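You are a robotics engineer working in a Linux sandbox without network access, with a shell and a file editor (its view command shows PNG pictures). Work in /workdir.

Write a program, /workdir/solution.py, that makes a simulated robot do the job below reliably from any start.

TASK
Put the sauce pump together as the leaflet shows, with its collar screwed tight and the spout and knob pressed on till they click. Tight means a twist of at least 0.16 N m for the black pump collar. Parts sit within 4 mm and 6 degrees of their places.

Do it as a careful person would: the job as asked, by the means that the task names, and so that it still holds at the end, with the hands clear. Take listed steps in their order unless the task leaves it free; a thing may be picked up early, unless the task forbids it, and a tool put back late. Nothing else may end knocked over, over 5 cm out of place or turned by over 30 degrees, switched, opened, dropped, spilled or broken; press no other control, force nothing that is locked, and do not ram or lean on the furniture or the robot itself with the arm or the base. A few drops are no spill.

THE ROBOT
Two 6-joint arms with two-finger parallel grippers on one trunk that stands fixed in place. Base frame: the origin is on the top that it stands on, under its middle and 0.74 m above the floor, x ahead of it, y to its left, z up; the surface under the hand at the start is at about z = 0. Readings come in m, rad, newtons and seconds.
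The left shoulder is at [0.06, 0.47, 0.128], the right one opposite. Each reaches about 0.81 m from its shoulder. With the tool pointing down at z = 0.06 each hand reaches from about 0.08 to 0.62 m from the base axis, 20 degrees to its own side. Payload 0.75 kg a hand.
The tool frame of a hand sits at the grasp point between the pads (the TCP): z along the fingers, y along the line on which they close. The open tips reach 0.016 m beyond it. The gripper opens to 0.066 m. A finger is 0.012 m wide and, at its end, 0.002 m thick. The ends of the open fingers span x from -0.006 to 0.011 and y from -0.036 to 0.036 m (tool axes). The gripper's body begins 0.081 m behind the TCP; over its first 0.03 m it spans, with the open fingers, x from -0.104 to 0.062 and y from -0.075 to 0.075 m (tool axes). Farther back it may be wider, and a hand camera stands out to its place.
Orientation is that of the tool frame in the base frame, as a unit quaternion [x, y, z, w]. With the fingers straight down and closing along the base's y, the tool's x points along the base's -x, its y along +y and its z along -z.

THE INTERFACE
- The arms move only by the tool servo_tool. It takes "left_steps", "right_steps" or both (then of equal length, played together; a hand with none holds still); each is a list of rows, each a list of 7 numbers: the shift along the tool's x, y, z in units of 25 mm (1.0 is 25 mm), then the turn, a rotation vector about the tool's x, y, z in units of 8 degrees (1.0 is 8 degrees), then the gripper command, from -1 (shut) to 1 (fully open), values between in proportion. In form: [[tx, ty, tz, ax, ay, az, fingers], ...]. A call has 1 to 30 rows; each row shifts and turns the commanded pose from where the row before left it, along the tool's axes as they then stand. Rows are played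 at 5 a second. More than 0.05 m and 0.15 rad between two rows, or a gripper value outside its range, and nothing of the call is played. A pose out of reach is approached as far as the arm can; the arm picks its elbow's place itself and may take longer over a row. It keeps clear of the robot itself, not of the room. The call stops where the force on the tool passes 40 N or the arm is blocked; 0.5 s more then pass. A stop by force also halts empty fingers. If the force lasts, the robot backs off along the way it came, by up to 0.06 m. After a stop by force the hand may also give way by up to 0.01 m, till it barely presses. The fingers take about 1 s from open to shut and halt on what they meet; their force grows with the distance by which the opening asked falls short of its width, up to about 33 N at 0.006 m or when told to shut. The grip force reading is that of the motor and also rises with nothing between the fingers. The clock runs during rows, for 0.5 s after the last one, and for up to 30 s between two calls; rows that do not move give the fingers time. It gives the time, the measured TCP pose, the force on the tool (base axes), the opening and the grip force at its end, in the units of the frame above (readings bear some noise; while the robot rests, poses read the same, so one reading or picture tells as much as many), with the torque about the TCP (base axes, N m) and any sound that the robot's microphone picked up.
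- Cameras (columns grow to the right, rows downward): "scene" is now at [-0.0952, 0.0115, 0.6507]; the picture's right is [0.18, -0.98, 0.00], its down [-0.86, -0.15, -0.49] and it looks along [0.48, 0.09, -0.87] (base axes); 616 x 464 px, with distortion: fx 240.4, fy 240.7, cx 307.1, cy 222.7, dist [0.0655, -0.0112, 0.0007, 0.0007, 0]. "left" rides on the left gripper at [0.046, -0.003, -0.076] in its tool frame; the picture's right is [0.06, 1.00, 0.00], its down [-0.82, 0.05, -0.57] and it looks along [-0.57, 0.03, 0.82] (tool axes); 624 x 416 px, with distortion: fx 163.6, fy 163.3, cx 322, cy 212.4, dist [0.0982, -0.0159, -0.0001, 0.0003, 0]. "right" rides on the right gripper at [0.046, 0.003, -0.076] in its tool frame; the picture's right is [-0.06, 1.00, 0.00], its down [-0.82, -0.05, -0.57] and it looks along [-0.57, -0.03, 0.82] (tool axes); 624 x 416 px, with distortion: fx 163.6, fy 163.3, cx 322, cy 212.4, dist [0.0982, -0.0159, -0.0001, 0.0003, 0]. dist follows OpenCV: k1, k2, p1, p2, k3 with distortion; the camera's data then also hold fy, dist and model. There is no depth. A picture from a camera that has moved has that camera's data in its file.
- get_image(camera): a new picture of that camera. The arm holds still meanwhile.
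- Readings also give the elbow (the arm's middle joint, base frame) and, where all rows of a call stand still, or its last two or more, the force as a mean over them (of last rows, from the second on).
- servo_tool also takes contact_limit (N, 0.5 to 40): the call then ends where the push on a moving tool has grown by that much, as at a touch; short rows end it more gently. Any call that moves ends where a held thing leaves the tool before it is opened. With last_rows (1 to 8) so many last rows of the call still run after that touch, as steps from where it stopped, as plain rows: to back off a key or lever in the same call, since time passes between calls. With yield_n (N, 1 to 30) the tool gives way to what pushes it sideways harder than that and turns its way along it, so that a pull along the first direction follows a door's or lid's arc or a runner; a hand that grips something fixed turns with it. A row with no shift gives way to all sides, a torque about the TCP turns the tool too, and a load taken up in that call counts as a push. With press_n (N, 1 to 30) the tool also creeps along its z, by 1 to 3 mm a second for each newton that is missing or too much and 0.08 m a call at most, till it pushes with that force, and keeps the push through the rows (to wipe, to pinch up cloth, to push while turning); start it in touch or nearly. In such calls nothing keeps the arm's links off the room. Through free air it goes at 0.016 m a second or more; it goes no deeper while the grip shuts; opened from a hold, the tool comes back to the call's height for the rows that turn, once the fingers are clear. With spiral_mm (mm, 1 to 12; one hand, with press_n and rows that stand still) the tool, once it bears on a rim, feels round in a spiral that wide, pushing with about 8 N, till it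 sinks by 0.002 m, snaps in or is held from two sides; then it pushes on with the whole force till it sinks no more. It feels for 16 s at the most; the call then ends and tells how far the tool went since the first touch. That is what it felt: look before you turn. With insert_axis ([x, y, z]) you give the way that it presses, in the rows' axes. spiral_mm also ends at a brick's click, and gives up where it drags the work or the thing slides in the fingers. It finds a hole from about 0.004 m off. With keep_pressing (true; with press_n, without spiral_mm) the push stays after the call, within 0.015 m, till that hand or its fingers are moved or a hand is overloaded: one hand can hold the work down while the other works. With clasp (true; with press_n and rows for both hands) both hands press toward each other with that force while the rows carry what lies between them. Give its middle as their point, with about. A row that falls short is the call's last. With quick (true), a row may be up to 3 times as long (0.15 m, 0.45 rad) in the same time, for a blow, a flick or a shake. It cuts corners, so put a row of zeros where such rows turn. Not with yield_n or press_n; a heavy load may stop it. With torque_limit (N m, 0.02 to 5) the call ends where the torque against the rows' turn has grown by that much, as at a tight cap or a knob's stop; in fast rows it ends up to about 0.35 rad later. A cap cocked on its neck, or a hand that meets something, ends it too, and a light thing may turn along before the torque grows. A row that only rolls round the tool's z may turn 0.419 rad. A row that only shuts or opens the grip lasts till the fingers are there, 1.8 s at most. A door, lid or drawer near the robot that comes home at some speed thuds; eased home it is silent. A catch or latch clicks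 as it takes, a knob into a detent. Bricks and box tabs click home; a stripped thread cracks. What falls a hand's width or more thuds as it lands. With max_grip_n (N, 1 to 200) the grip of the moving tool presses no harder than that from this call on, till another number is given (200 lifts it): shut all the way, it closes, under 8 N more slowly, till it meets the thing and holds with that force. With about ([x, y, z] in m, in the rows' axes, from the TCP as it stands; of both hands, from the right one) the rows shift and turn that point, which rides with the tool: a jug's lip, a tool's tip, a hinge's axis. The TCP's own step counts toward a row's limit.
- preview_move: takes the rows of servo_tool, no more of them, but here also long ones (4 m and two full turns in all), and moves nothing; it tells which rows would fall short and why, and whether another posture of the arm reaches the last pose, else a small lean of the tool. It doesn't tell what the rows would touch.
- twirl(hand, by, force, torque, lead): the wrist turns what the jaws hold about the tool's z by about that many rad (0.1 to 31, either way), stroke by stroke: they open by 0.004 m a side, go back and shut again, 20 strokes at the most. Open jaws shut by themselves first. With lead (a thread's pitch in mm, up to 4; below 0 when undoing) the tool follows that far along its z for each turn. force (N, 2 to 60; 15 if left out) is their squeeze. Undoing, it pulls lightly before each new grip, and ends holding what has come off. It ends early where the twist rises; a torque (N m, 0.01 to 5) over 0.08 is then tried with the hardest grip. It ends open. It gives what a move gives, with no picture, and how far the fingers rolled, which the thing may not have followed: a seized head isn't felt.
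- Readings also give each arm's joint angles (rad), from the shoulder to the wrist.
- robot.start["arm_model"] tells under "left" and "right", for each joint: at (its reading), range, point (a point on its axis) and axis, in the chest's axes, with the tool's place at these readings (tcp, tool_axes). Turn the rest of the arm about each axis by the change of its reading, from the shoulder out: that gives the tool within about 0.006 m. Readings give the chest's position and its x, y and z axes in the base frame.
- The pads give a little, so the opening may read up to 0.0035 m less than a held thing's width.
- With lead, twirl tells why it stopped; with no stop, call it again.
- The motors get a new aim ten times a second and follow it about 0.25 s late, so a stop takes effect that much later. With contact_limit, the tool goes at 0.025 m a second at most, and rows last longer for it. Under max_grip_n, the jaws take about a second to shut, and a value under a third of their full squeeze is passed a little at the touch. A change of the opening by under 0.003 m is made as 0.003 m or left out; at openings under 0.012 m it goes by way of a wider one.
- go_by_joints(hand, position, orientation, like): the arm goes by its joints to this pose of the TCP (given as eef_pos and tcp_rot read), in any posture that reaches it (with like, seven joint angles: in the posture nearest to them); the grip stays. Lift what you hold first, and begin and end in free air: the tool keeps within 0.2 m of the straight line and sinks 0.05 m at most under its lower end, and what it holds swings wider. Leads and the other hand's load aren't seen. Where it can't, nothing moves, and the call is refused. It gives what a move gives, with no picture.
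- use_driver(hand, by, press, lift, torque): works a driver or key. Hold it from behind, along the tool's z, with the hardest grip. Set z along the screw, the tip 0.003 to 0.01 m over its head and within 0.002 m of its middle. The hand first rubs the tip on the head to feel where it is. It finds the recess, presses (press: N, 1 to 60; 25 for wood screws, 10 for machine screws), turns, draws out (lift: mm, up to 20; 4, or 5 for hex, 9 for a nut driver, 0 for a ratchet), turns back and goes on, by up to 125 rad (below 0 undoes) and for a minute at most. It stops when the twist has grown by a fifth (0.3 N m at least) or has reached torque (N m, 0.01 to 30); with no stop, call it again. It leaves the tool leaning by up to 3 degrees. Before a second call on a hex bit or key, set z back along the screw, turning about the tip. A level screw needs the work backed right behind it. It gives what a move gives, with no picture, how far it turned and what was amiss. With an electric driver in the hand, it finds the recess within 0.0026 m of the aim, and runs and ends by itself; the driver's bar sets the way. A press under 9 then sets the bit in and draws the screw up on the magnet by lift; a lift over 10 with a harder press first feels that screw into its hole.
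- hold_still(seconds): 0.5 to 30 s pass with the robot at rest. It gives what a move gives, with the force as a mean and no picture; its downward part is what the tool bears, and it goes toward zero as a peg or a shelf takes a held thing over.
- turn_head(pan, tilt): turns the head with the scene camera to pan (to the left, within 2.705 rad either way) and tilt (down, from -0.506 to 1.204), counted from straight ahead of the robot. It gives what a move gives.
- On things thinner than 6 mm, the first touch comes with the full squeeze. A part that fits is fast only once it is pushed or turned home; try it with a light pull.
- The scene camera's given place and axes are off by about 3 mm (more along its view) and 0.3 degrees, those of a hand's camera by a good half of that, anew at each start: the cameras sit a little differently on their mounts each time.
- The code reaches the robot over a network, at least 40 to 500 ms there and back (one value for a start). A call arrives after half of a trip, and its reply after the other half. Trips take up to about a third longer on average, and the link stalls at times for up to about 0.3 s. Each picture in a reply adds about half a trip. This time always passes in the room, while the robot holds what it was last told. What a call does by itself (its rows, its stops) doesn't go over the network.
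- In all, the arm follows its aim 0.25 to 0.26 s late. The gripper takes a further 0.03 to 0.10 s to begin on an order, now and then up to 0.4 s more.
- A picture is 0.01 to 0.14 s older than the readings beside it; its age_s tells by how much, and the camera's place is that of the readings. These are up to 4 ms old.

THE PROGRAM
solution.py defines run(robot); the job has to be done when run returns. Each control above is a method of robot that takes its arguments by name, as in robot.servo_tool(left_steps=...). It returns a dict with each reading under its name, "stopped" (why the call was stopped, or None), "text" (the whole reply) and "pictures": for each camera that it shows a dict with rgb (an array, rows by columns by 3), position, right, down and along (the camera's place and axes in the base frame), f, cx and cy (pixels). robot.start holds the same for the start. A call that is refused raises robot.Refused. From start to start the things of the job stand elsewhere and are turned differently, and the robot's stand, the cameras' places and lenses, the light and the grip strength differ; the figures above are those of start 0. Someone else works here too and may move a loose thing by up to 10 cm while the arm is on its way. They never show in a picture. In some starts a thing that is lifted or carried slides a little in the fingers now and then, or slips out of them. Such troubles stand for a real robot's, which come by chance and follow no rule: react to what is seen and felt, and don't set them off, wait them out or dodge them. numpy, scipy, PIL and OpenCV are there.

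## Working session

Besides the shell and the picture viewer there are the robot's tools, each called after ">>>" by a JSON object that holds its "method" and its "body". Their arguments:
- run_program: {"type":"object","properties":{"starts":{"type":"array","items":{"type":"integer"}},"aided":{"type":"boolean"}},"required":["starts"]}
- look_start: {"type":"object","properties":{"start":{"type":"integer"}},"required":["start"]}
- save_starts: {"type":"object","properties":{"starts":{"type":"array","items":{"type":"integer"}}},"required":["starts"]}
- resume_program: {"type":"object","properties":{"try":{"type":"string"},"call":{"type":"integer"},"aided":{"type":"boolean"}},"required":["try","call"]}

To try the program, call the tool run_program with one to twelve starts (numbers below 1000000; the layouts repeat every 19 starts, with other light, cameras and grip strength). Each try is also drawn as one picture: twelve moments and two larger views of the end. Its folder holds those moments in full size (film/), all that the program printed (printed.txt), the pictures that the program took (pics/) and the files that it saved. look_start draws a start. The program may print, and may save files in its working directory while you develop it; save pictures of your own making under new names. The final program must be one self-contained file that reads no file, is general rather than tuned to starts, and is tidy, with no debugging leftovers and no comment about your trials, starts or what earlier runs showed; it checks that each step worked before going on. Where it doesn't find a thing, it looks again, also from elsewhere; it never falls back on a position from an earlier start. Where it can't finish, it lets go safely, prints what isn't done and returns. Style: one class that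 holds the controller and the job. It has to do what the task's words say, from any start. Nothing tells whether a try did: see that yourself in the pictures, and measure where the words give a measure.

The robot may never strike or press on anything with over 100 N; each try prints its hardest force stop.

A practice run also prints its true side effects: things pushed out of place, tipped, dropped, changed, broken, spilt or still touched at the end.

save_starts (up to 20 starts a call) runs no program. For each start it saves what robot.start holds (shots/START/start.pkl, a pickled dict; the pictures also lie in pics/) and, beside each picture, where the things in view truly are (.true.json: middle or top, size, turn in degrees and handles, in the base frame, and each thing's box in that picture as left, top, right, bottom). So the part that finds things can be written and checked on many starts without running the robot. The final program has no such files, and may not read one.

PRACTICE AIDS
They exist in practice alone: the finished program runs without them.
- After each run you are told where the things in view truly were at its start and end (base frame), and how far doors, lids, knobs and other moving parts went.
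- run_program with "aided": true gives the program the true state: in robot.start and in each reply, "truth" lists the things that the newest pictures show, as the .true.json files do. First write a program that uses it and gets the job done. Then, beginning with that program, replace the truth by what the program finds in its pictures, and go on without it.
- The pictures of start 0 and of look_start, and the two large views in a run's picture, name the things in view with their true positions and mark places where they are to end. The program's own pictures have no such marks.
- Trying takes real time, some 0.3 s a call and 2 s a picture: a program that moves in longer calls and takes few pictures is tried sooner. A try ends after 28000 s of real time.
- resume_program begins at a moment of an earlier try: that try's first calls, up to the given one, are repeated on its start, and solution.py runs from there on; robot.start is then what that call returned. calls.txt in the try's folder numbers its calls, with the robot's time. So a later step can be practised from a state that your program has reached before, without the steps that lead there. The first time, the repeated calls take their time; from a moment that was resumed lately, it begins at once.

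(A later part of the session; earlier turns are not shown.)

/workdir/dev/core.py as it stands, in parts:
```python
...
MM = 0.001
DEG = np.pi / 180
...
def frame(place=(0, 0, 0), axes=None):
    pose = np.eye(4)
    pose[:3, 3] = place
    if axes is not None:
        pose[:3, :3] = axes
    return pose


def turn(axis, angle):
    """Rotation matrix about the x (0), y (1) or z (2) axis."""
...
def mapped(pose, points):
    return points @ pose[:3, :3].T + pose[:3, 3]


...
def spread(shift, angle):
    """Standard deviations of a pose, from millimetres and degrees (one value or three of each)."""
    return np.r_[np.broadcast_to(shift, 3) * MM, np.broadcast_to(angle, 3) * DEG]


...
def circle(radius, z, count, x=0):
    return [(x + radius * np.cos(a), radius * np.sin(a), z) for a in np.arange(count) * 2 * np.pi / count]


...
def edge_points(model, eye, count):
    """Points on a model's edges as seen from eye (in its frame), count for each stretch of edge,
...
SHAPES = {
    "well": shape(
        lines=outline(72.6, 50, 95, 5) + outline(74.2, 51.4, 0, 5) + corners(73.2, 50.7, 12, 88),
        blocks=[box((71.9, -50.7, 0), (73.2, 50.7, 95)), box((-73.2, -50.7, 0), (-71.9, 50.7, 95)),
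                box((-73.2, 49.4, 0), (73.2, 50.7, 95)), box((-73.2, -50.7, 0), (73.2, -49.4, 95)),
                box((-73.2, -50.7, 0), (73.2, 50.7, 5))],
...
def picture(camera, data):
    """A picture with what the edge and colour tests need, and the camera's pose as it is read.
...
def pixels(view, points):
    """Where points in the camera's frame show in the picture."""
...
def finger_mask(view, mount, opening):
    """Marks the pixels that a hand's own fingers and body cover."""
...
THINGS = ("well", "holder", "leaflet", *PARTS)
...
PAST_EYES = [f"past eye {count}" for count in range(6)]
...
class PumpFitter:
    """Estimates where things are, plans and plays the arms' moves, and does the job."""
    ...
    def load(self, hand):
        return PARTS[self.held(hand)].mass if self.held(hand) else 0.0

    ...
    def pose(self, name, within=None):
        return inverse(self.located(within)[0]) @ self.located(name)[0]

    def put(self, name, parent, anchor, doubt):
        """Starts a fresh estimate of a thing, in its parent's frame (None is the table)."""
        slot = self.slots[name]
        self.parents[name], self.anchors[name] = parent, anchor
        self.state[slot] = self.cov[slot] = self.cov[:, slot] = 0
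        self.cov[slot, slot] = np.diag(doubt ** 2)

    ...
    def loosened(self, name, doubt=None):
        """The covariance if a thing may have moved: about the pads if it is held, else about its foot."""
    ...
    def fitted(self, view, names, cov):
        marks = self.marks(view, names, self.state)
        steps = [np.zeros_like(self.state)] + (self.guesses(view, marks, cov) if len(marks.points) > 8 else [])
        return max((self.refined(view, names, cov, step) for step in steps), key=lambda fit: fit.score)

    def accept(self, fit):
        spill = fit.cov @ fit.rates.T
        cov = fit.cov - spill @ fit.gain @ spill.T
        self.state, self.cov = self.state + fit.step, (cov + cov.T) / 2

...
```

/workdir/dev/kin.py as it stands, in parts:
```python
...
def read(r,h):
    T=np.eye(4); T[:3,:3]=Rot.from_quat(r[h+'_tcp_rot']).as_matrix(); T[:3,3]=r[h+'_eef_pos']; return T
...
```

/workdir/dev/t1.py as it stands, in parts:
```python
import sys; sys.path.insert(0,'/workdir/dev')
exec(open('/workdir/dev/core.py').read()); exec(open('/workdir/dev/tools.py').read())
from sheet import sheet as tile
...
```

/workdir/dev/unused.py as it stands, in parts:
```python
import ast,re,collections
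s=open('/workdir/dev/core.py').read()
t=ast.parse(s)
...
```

View /workdir/runs/036_start93/film.png

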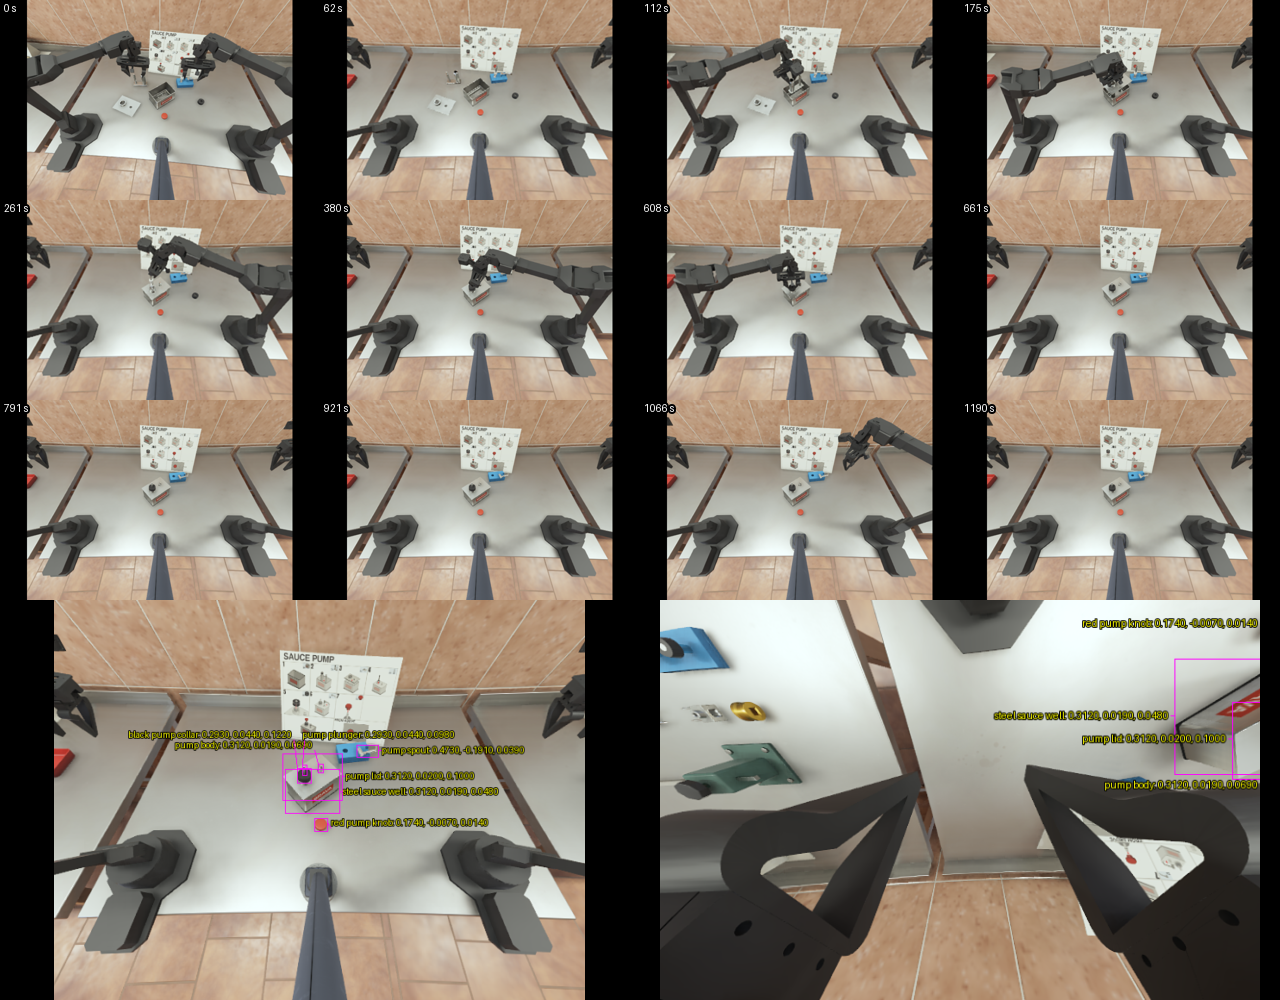

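```bash
cd /workdir && cp solution.py dev/solution_22tries.py; ls runs/036_start93/pics | grep png | tail -45 | tr '\n' ' '; tail -110 runs/036_start93/calls.txt | awk '{printf "%s:%s:%s ", $1,$2,$4}'; cat dev/dbg.py | cut -c1-220; cat dev/x2.py | cut -c1-200
```

```text
258_scene.png 261_left.png 263_left.png 266_left.png 287_left.png 309_left.png 330_left.png 352_left.png 373_left.png 385_left.png 386_scene.png 389_right.png 391_right.png 394_right.png 396_right.png 398_right.png 401_right.png 408_scene.png 411_scene.png 414_right.png 416_right.png 420_right.png 422_right.png 425_right.png 427_right.png 429_right.png 435_scene.png 438_scene.png 441_right.png 444_right.png 446_right.png 448_right.png 451_right.png 453_right.png 456_right.png 463_scene.png 467_scene.png 469_right.png 472_right.png 474_scene.png 475_scene.png 476_scene.png 477_scene.png 478_scene.png 479_scene.png 326:577.6:servo_tool 327:579.3:servo_tool 328:580.9:servo_tool 329:582.6:servo_tool 330:584.3:servo_tool 331:585.9:servo_tool 332:588.2:servo_tool 333:594.8:servo_tool 334:598.1:servo_tool 335:598.2:get_image 336:600.2:servo_tool 337:602.6:servo_tool 338:604.3:servo_tool 339:605.9:servo_tool 340:607.2:servo_tool 341:608.4:servo_tool 342:609.6:servo_tool 343:611.5:servo_tool 344:613.9:servo_tool 345:616.4:servo_tool 346:616.5:get_image 347:617.2:get_image 348:623.2:servo_tool 349:627.9:servo_tool 350:628.0:get_image 351:630.7:servo_tool 352:630.8:get_image 353:633.0:servo_tool 354:634.3:servo_tool 355:634.5:get_image 356:636.3:servo_tool 357:636.4:get_image 358:638.2:servo_tool 359:638.3:get_image 360:641.3:servo_tool 361:643.2:servo_tool 362:643.3:get_image 363:646.0:servo_tool 364:647.8:servo_tool 365:650.3:servo_tool 366:652.7:servo_tool 367:655.4:servo_tool 368:655.5:get_image 369:656.6:go_by_joints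 370:661.3:servo_tool 371:661.4:get_image 372:697.3:servo_tool 373:697.4:get_image 374:712.3:servo_tool 375:712.4:get_image 376:749.1:servo_tool 377:750.1:servo_tool 378:750.3:get_image 379:752.7:servo_tool 380:752.8:get_image 381:754.8:servo_tool 382:756.3:servo_tool 383:756.4:get_image 384:760.1:servo_tool 385:760.3:get_image 386:763.9:servo_tool 387:764.0:get_image 388:771.2:servo_tool 389:773.1:servo_tool 390:775.5:servo_tool 391:778.0:servo_tool 392:780.6:servo_tool 393:780.7:get_image 394:787.7:servo_tool 395:790.7:servo_tool 396:790.8:get_image 397:827.6:servo_tool 398:830.2:servo_tool 399:830.4:get_image 400:848.1:servo_tool 401:848.2:get_image 402:884.9:servo_tool 403:885.0:get_image 404:887.3:servo_tool 405:887.4:get_image 406:889.4:servo_tool 407:890.6:servo_tool 408:890.9:get_image 409:892.5:servo_tool 410:892.6:get_image 411:896.1:servo_tool 412:896.2:get_image 413:899.0:servo_tool 414:901.0:servo_tool 415:902.8:servo_tool 416:905.1:servo_tool 417:907.5:servo_tool 418:910.2:servo_tool 419:910.3:get_image 420:911.3:go_by_joints 421:918.1:servo_tool 422:921.1:servo_tool 423:921.2:get_image 424:957.2:servo_tool 425:957.3:get_image 426:972.3:servo_tool 427:972.4:get_image 428:1005.1:servo_tool 429:1005.2:get_image 430:1035.4:get_image 431:1065.6:get_image 432:1095.8:get_image 433:1126.0:get_image 434:1156.2:get_image 435:1189.5:servo_tool 
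import functools, traceback
class Tap:
    """passes calls on to the robot and logs them"""
    def __init__(s,robot): s.r=robot; s.start=robot.start; s.Refused=robot.Refused; s.n=0; s.f=open('log.txt','w'); s.truth={}; s.depth=0; s.t=0
    def say(s,*a): print('%3d %5.0f %s'%(s.n,s.t,' '*s.depth),*a,file=s.f,flush=True)
    def __getattr__(s,k):
        def call(**kw):
            o=getattr(s.r,k)(**kw); s.n+=1; s.t=o.get('time_s',s.t); s.last=o
            extra=[l for l in o.get('text','').split('\n') if l.strip() and not l.startswith(('left_','right_','time_s','chest','head pan')) and 'joints allow' not in l]
            if k!='get_image' and (o.get('stopped') or extra): s.say('>>',k,o.get('stopped'),' / '.join(extra)[:500])
            return o
        return call
def brief(a):
    if isinstance(a,(str,int)): return str(a)
    if isinstance(a,float): return '%.4g'%a
    if isinstance(a,np.ndarray) and a.shape==(4,4): return '[%s y%.0f l%.1f]'%(' '.join('%.1f'%v for v in a[:3,3]/MM),yaw_of(a)/DEG,lean_of(a)/DEG)
    if isinstance(a,Bag): return '{'+' '.join('%s=%s'%(k,'h%.0f t%.0f z%.1f'%(np.arctan2(-v[0,1],v[1,1])/DEG,np.arctan2(-v[2,0],-v[2,2])/DEG,mapped(v,PAD)[2]/MM) if k=='grasp' else brief(v)) for k,v in vars(a).items() if
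    if isinstance(a,list) and a and hasattr(a[0],'shown'): return ' '.join(map(brief,a[:3]))
    if a is None or isinstance(a,(bool,np.bool_)): return str(a)
    return '.'
QUIET=set('possible candidates weigh leads news picking listen seated judged refitted attempt empty_hands home support seat_of jostle chosen review snapshot restore placing steer read_pose note follow held load known fam
class Dbg(PumpFitter):
    def __init__(s,robot):
        super().__init__(Tap(robot)); s.say=s.robot.say
    def look(s,camera,*watched):
        before=s.dump(); v=super().look(camera,*watched); n=s.robot.n; tr=s.robot.last.get('truth',[])
        pickle.dump((before,camera,watched,s.robot.last),open('look%03d.pkl'%n,'wb'))
        cv2.imwrite('o%03d.jpg'%n,overlay(s,v)[:,:,::-1],[1,88])
        e=truth_error(s,tr); ref=e.get('well',np.zeros(5))*[1,1,0,0,0]
        s.say('look',camera,' '.join('%s:%.2f'%kv for kv in v.verdicts.items()),'| err',show({k:a-ref for k,a in e.items() if k in watched and k!='well'}))
        for k in watched:
            p=s.parents.get(k)
            if p in SIDE: s.say('   in hand',k,'grip pt',np.round(mapped(s.pose(k,p),PARTS[k].grip)/MM,1),'axis',np.round(s.pose(k,p)[:3,2],3),'world',brief(s.pose(k)))
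            elif p: s.say('   on',p,k,brief(s.pose(k,p)))
        return v
    def dump(s):
        import copy
        return copy.deepcopy({k:({a:b for a,b in v.items() if a not in('pictures','truth')} if k=='readings' else v) for k,v in vars(s).items() if k not in('robot','say','album','rng')})
    def glide(s,hand,path,speed,free=True):
        r=super().glide(hand,path,speed,free); a=chain(hand,path[-1])[0]; b=s.read_pose(hand)
        s.say('glide' if free else 'push ',hand,'z %.1f'%(s.pose(hand)[2,3]/MM),'err',np.round((b[:3,3]-a[:3,3])/MM,1),'%.1f'%(np.linalg.norm(untwist(inverse(a)@b)[3:])/DEG),'F',np.array(r[hand+'_contact_force']),'w %.1f
    def bear(s,hand,force,tool=None):
        r=super().bear(hand,force,tool); s.say('bear',force,brief(s.pose(hand)),'F',np.array(r[hand+'_contact_force']),'T',np.array(r[hand+'_torque']),'w %.1f'%(r[hand+'_gripper_width']/MM),[(NAMES[t['name']],t['centre']
    def play(s,hand,aims):
        r=super().play(hand,aims); pickle.dump((s.robot.n,hand,s.aims[hand],s.joints[hand],r[hand+'_contact_force'],r[hand+'_torque'],s.load(hand),hand in s.astray,s.ways[hand].copy(),s.trims[hand].copy(),s.grips[hand]),
    def squeeze(s,hand,*a,**k):
        w=super().squeeze(hand,*a,**k); s.say('squeeze',hand,*map(brief,a),'-> %.1f'%(w/MM),s.readings[hand+'_gripper_force']); return w
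def wrap(name):
    f=getattr(PumpFitter,name)
    def g(s,*a,**k):
        s.say(name,*map(brief,a)); s.robot.depth+=1; t=time.process_time()
        if s.robot.depth<=4 and name not in('plan','sits','later_cost','stopovers','find','ranked'): pickle.dump(s.dump(),open('state%03d.pkl'%s.robot.n,'wb'))
        try: r=f(s,*a,**k)
        except Exception as e: s.robot.depth-=1; s.say('!!',name,repr(e)); raise
        s.robot.depth-=1
        if r is not None: s.say('=',name,brief(r),'%.1fs'%(time.process_time()-t))
        return r
    setattr(Dbg,name,g)
for _n,_f in list(vars(PumpFitter).items()):
    if callable(_f) and not isinstance(_f,staticmethod) and not _n.startswith('_') and _n not in QUIET: wrap(_n)
def resumed(robot,path):
    s=Dbg.__new__(Dbg); d=pickle.load(open(path,'rb')); vars(s).update(d[0] if isinstance(d,tuple) else d); vars(s).setdefault('step',None); pad(s); s.robot=Tap(robot); s.say=s.robot.say; s.robot.n=int(path[-7:-4]); retu

def run(robot):
    s=Dbg(robot)
    try: s.assemble()
    except Exception as e: s.say(traceback.format_exc()); print('CRASH',repr(e))
    s.say('END',[(NAMES[t['name']],t['centre'],t['yaw'],t['tilt']) for t in s.robot.last.get('truth',[])])
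```

```bash
cd /workdir && python3 - <<'EOF'
import cv2,numpy as np
ns='396 398 401 414 416 420 422 425 427 429 441 444 448 453 456 472'.split()
ims=[]
for n in ns:
    im=cv2.imread('runs/036_start93/pics/%s_right.png'%n)
    im=im[60:330,140:500].copy(); cv2.putText(im,n,(5,20),0,.7,(0,255,255),2); ims.append(im)
cv2.imwrite('dev/v.png',np.vstack([np.hstack(ims[i:i+4]) for i in range(0,16,4)]))
EOF
```

```text
(no output)
```

View /workdir/dev/v.png

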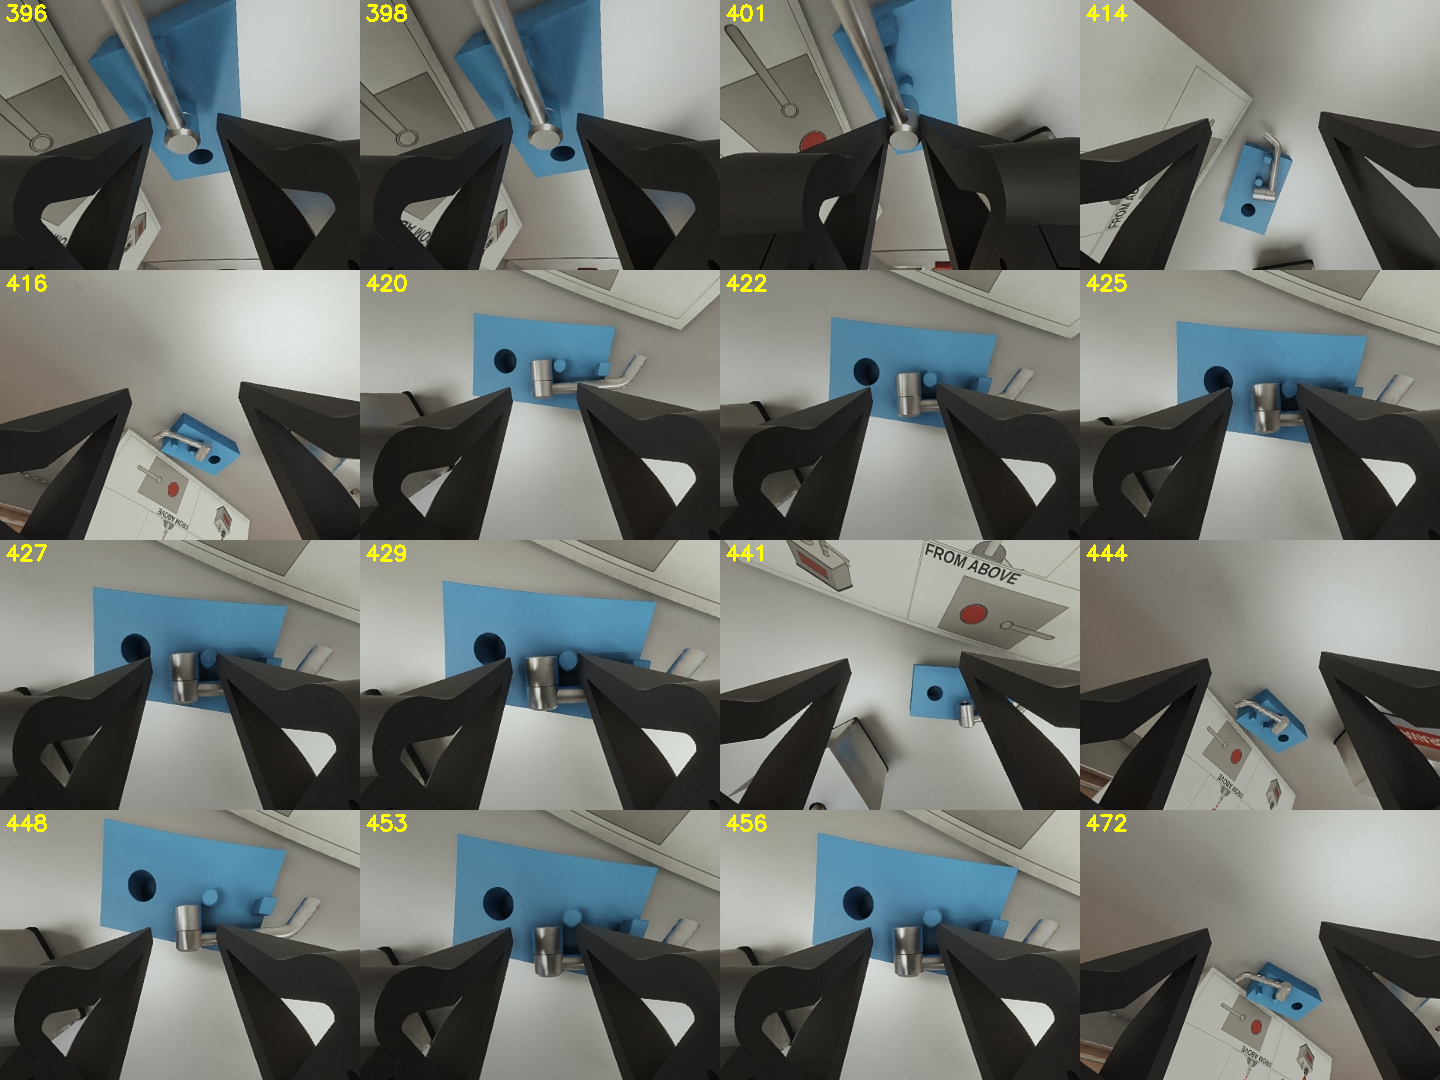

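```bash
cd /workdir && for d in runs/02[2-9]_* runs/03[0-2]_* runs/03[5-6]_*; do if grep -q "slipped out\|too far" $d/printed.txt 2>/dev/null; then echo "$d: $(grep -c . $d/printed.txt) $(grep 'slipped out\|too far' $d/printed.txt | head -1) | $(tail -1 $d/printed.txt | cut -c1-60)"; fi; done; ls -d runs/02[2-9]_* runs/03[0-2]_* runs/03[5-6]_* | wc -l; cat dev/x5.py | cut -c1-220; cat dev/todo.txt; ls dev
```

```text
runs/022_start64: 9 Setback: the plunger has slipped out of the fingers | Not done: spout, knob
runs/022_start65: 8 Setback: the plunger has slipped out of the fingers | Not done: plunger, collar, tightening, spout, knob
runs/022_start67: 2 Setback: the body has slipped out of the fingers | The pump is assembled.
runs/025_start69: 2 Setback: the lid has slipped out of the fingers | The pump is assembled.
runs/031_start65: 12 Setback: the body has slipped out of the fingers | Not done: body, lid, plunger, collar, tightening, spout, kno
runs/032_start75: 2 Setback: the plunger has slipped out of the fingers | The pump is assembled.
runs/032_start79: 3 Setback: the lid has slipped out of the fingers | The pump is assembled.
runs/035_start82: 2 Setback: the lid has slipped out of the fingers | The pump is assembled.
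runs/036_start93: 11 Setback: the spout has slipped out of the fingers | Not done: spout, knob
67

class Clumsy(Dbg):
    """practice only: drops or lays down parts on purpose, then lets the program recover"""
    def spoil(s,name,mode):
        rng=s.rng; s.say('SPOIL',name,mode)
        if mode=='drop':
            s.pick(name,s.chosen(name,s.goals(name))); hand=s.parents[name]; a,b=s.pose(name)[:3,3],s.pose('well')[:3,3]
            for _ in range(500):
                p=a+(b-a)*rng.uniform(.1,.9)+rng.normal(0,.03,3); p[2]=rng.uniform(.05,.16)
                P=frame(p,turn(2,rng.uniform(0,7))@turn(0,rng.choice([0,25])*DEG*(name!='lid'))@turn(2,rng.uniform(0,7))); tool=P@s.pose(hand,name); j=s.joints_for(hand,tool)
                if j is not None and s.reach_cost(hand,tool,.04)<.6 and s.room(hand,[j],None,(name,s.pose(name,hand)))[0]>.012: break
            s.travel(hand,tool); s.lose(name); s.grips[hand]=FULL_OPENING
            s.slide(hand,shifted(tool,[rng.normal(0,.01),rng.normal(0,.01),.03]),.08); s.squeeze(hand,FULL_OPENING)
        else:
            for k in mode:
                s.muster(name); G=s.stopovers(name,SHAPES[name].rests[k]); s.pick(name,s.chosen(name,G)); s.deliver(name,G)
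            s.lose(name); s.traces[name]=frame(s.traces[name][:3,3]+[rng.normal(0,.04),rng.normal(0,.04),.12])
        s.say('SPOILT',name,[(t['centre'],t['tilt']) for t in s.robot.last.get('truth',[]) if NAMES.get(t['name'])==name])
    def fit(s,name):
        if name in s.todo: s.muster('well',name); s.spoil(name,s.todo.pop(name))
        return super().fit(name)
def run(robot):
    s=Clumsy(robot); seed=int(robot.start['pictures']['scene']['rgb'].sum()); s.rng=np.random.default_rng(seed)
    import os
    for k,todo in enumerate(eval(open('/workdir/dev/todo.txt').read())):
        try: os.mkdir('/tmp/todo%d'%k); break
        except FileExistsError: pass
    s.todo=todo; print(todo)
    try: s.assemble()
    except Exception as e: s.say(traceback.format_exc()); print('CRASH',repr(e))
    s.say('END',[(NAMES[t['name']],t['centre'],t['yaw'],t['tilt']) for t in s.robot.last.get('truth',[])])
[{'lid':'drop','plunger':'drop','spout':'drop'},{'plunger':'drop','collar':'drop','spout':'drop'},{'body':'drop','plunger':'drop','knob':'drop'},{'plunger':'drop','collar':'drop','knob':'drop'}]
a.txt
build.sh
c1.py
c2.py
c3.py
c4.py
c5.py
core.py
dbg.py
dim.json
dv.py
e1.py
e2.py
e3.py
e4.py
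ed.py
f0.pkl
f1.pkl
f10.pkl
f11.pkl
f12.pkl
f13.pkl
f14.pkl
f15.pkl
f16.pkl
f17.pkl
f18.pkl
f2.pkl
f3.pkl
f4.pkl
f5.pkl
f6.pkl
f7.pkl
f8.pkl
f9.pkl
h1.py
h2.py
h3.py
h4.py
h_body.png
h_collar.png
h_knob.png
h_lid.png
h_plunger.png
h_spout.png
kin.py
lf.py
lf2.py
lf3.py
lf4.py
lf5.py
lib0.py
lk.py
m0.png
m1.png
m2.png
m3.png
m4.png
mo.py
mo2.py
ol.py
ov.py
p1.py
s0.png
s1.png
s1.py
s10.png
s11.png
s12.png
s13.png
s14.png
s15.png
s16.png
s17.png
s18.png
s2.png
s2.py
s3.png
s4.png
s5.png
s6.png
s7.png
s8.png
s9.png
sd.py
sheet.py
sl.py
smoke.py
solution_22tries.py
src_022
src_031
src_035
sum.sh
t1.py
t2.py
t3.py
t4.py
t5.py
t6.py
t7.py
tab.py
todo.txt
tools.py
tr.py
u1.py
u2.py
u3.py
unused.py
v.png
v1.png
v2.png
v3.png
v4.png
v5.png
vd.py
vis.py
vs.py
x1.py
x2.py
x3.py
x4.py
x5.py
```

```bash
cd /workdir && cat dev/ol.py | cut -c1-250; cat dev/tools.py | cut -c1-220; grep -n "opening\|\.width\|\.grip\b\|\.spare\|grasp_of\|grasps_of" src/*.py dev/dbg.py dev/smoke.py dev/t4.py | grep -v "^src/b_shapes" | cut -c1-150; grep -l "SPOIL spout" runs/03[34]_*/log.txt
```

```text
import sys,cv2,numpy as np
sys.path.insert(0,'/workdir/dev')
from sheet import sheet as tile
run=sys.argv[1]; ims=[]
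for n in sys.argv[2:]:
    im=cv2.imread('%s/o%03d.jpg'%(run,int(n)))[:,:,::-1].copy(); im=im[40:680,224:1024].copy() if im.shape[0]==832 else cv2.resize(im,(800,640)); cv2.putText(im,n,(10,30),0,1,(255,255,0),2); ims.append(im)
tile(ims,2,'/workdir/dev/v.png')
# ---- practice only
import pickle, time, json
np.set_printoptions(precision=4, suppress=True, linewidth=200)
NAMES={'steel sauce well':'well','pump body':'body','pump lid':'lid','pump plunger':'plunger','black pump collar':'collar','pump spout':'spout','red pump knob':'knob','pump parts holder':'holder','leaflet':'leaflet'}
CENTRE={'well':(0,0,.0475),'body':(0,0,.057),'lid':(0,0,.012),'plunger':(0,0,.072),'collar':(0,0,.01),'spout':(.0375,0,.015),'knob':(0,0,.014),'holder':(0,0,.026),'leaflet':(0,0,.1325)}
def truth_error(s,things,names=None):
    out={}
    for t in things:
        n=NAMES.get(t['name'])
        if n in s.known() and (names is None or n in names):
            T=s.pose(n); p=SHAPES[n].period
            dy=(yaw_of(T)-t['yaw']*DEG+p/2)%p-p/2 if p else 0
            out[n]=np.r_[(mapped(T,np.array(CENTRE[n]))-t['centre'])/MM,dy/DEG,lean_of(T)/DEG-t['tilt']]
    return out
def show(e): return ' '.join('%s(%s)'%(n,' '.join('%.1f'%a for a in v)) for n,v in e.items())
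def overlay(s,view,k=2,names=None):
    im=cv2.resize(view.rgb.astype(np.uint8),None,fx=k,fy=k,interpolation=cv2.INTER_CUBIC)
    names=names or s.known()
    if not names: return im
    m=s.marks(view,names,s.state)
    if len(m.points):
        p=s.projected(view,m,s.state); v=getattr(view,'verdicts',{})
        for u,o in zip(p.places,m.owners):
            q=v.get(names[o]); col=(0,255,255) if q is None else (0,255,0) if q>SURE else (255,0,255)
            cv2.circle(im,tuple(int(a) for a in np.round(((u+.5)*k-.5)*8)),8,col,-1,cv2.LINE_AA,3)
    return im
def pad(s):
    vars(s).setdefault('album',[])
    if PAST_EYES[0] in s.slots: return
    n=len(s.state); m=n+6*len(PAST_EYES)
    for k,e in enumerate(PAST_EYES): s.slots[e]=slice(n+6*k,n+6*k+6)
    s.state=np.r_[s.state,np.zeros(m-n)]; c=np.zeros((m,m)); c[:n,:n]=s.cov; s.cov=c
    s.traces={k:frame(v) for k,v in s.traces.items()}
def wrapped(angle): return (angle + np.pi) % (2 * np.pi) - np.pi
src/c_job.py:15:               width=width * MM, opening=width * MM + FINGER_ROOM, lift=lift * MM,
src/d_filter.py:1:def grasp_of(name, heading, tilt, lower=0.0):
src/d_filter.py:3:    return frame(PARTS[name].grip - lower * UP, pointing(heading, tilt)) @ frame(-PAD)
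src/d_filter.py:7:def grasps_of(name):
src/d_filter.py:10:    for lower, heading, tilt in product({0.0, spec.spare}, HEADINGS, TILTS):
src/d_filter.py:11:        grasp = grasp_of(name, heading, tilt, lower)
src/d_filter.py:12:        balls = np.vstack([hand_balls(grasp, opening) for opening in (spec.opening, spec.width + 0.004)])
src/d_filter.py:22:    return spec.veer(heading) + 3 * (tilt - spec.tilt) ** 2 + 150 * max(spec.grip[2] - mapped(grasp, PAD)[2], 0)
src/d_filter.py:73:            if name and self.readings[hand + "_gripper_width"] < 0.6 * PARTS[name].width:
src/e_vision.py:13:    def balls(self, hand, joints, opening=None):
src/e_vision.py:14:        opening = self.readings[hand + "_gripper_width"] if opening is None else opening
src/e_vision.py:15:        return np.vstack([hand_balls(self.true_tool(hand, joints)[0], opening), arm_balls(hand, joints)])
src/f_motion.py:120:    def room(self, hand, path, opening=None, carried=None, but=()):
src/f_motion.py:124:            balls = self.balls(hand, joints, opening)
src/f_motion.py:143:        opening = max(self.grips[hand], self.readings[hand + "_gripper_width"])
src/f_motion.py:144:        ends = self.room(hand, [start, goal], opening, carried)
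src/f_motion.py:168:            shortfall = ((wanted - self.room(hand, path, opening, carried)) / (wanted.clip(0) + 0.004)).max()
src/f_motion.py:180:    def squeeze(self, hand, opening):
src/f_motion.py:181:        """Sets the fingers, and gives the opening that they come to."""
src/f_motion.py:182:        self.grips[hand] = opening
src/g_plan.py:3:    def reach_cost(self, hand, tool, lift, opening=0.0):
src/g_plan.py:5:        over_table = (hand_balls(tool, opening) @ [0, 0, 1, -1]).min()
src/g_plan.py:19:        opening, carried = PARTS[name].opening, (name, inverse(tool) @ pose)
src/g_plan.py:22:        if any(joints is None for joints in path) or self.room(hand, path, opening, but=[name]).min() < -0.001:
src/g_plan.py:24:        gap = min(self.room(hand, path, opening, but=[name, *own, None]).min(),
src/g_plan.py:25:                  self.room(hand, path[2:3], opening, carried, but=[*own, None])[0] + 0.01)
src/g_plan.py:32:        options = [(self.reach_cost(hand, bases[goal.base] @ anchor @ grasp, goal.gates[0] + HOVER, PARTS[name].opening)
src/g_plan.py:50:        options = [(self.reach_cost(hand, start @ grasp, lift, spec.opening), grasp_cost(name, grasp), hand, grasp, key)
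src/g_plan.py:51:                   for grasp, key in grasps_of(name) for hand in SIDE]
src/g_plan.py:112:                    tool = pose @ grasp_of("collar", heading, tilt)
src/g_plan.py:124:                            best = (merit, hand, [grasp_of("collar", angle, tilt)
src/g_plan.py:140:        barrel = mapped(self.pose("body"), PARTS["body"].grip)
src/h_steps.py:100:        self.grips[hand] = PARTS[name].opening
src/h_steps.py:118:        if not -0.006 < self.squeeze(hand, 0) - PARTS[name].width < 0.003:
src/h_steps.py:332:            self.squeeze(hand, PARTS["collar"].opening)
dev/dbg.py:34:            if p in SIDE: s.say('   in hand',k,'grip pt',np.round(mapped(s.pose(k,p),PARTS[k].grip)/MM,1),'axis',np.round(s.pose(k,p)[:3
dev/smoke.py:35:            if w==0 and n: w=PARTS[n].width
dev/smoke.py:38:                near=[m for m in PARTS if m in s.known() and np.linalg.norm(mapped(s.pose(m),PARTS[m].grip)-pad)<.012]
dev/smoke.py:39:                w=PARTS[near[0]].width if near else 0
runs/033_start11/log.txt
runs/034_start12/log.txt
```

```bash
cd /workdir && cat > /tmp/peg.py <<'EOF'
exec(open('/workdir/dev/core.py').read()); exec(open('/workdir/dev/tools.py').read())
import glob
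# fit the holder in plain pictures of the failed try, and draw candidate pegs
st=pickle.load(open(sorted(glob.glob('/workdir/runs/034_start12/look*.pkl'))[-1],'rb'))[0]
s=PumpFitter.__new__(PumpFitter); vars(s).update(st); s.album=[]
ims=[]
for n in (448,456,429):
    d=json.load(open('/workdir/runs/036_start93/pics/%d_right.json'%n)); d['rgb']=cv2.imread('/workdir/runs/036_start93/pics/%d_right.png'%n)[:,:,::-1]
    v=picture('right',d); v.eye=PAST_EYES[0]
    s.parents={k:p for k,p in s.parents.items() if k not in THINGS}; s.state[:]=0
    s.put(v.eye,None,v.read,spread(0,0)); s.put('holder',None,frame((.464,-.148,0),turn(2,-82*DEG)),spread(15,3))
    v.mask=finger_mask(v,s.pose('right eye','right'),.039)
    for _ in range(3): s.cov=s.loosened('holder',spread(8,3)); f=s.fitted(v,['holder'],s.cov); s.accept(f)
    P=s.pose('holder',v.eye); k=4
    im=cv2.resize(d['rgb'],None,fx=k,fy=k,interpolation=cv2.INTER_CUBIC)
    for pts,c in ((circle(5.5,44,24,20),(255,0,0)),(circle(5.5,50,24,20),(255,255,0)),(edge_points(SHAPES['holder'],np.ones(3),20)[0]/MM,(0,255,0)),([(x,y,52) for x in (50,58) for y in (-8,8)],(255,0,255))):
        for u in pixels(v,mapped(P,np.array(pts)*MM)): cv2.circle(im,tuple(int(a) for a in (u+.5)*k),2,c,-1)
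    ims.append(im[70*k:230*k,280*k:450*k]); print(f.sure)
cv2.imwrite('/workdir/dev/v.png',np.hstack(ims)[:,:,::-1])
EOF
python3 /tmp/peg.py
```

```text
{'holder': np.float64(0.8356224478444264)}
{'holder': np.float64(0.8586559880968148)}
{'holder': np.float64(0.8877051624992333)}
```

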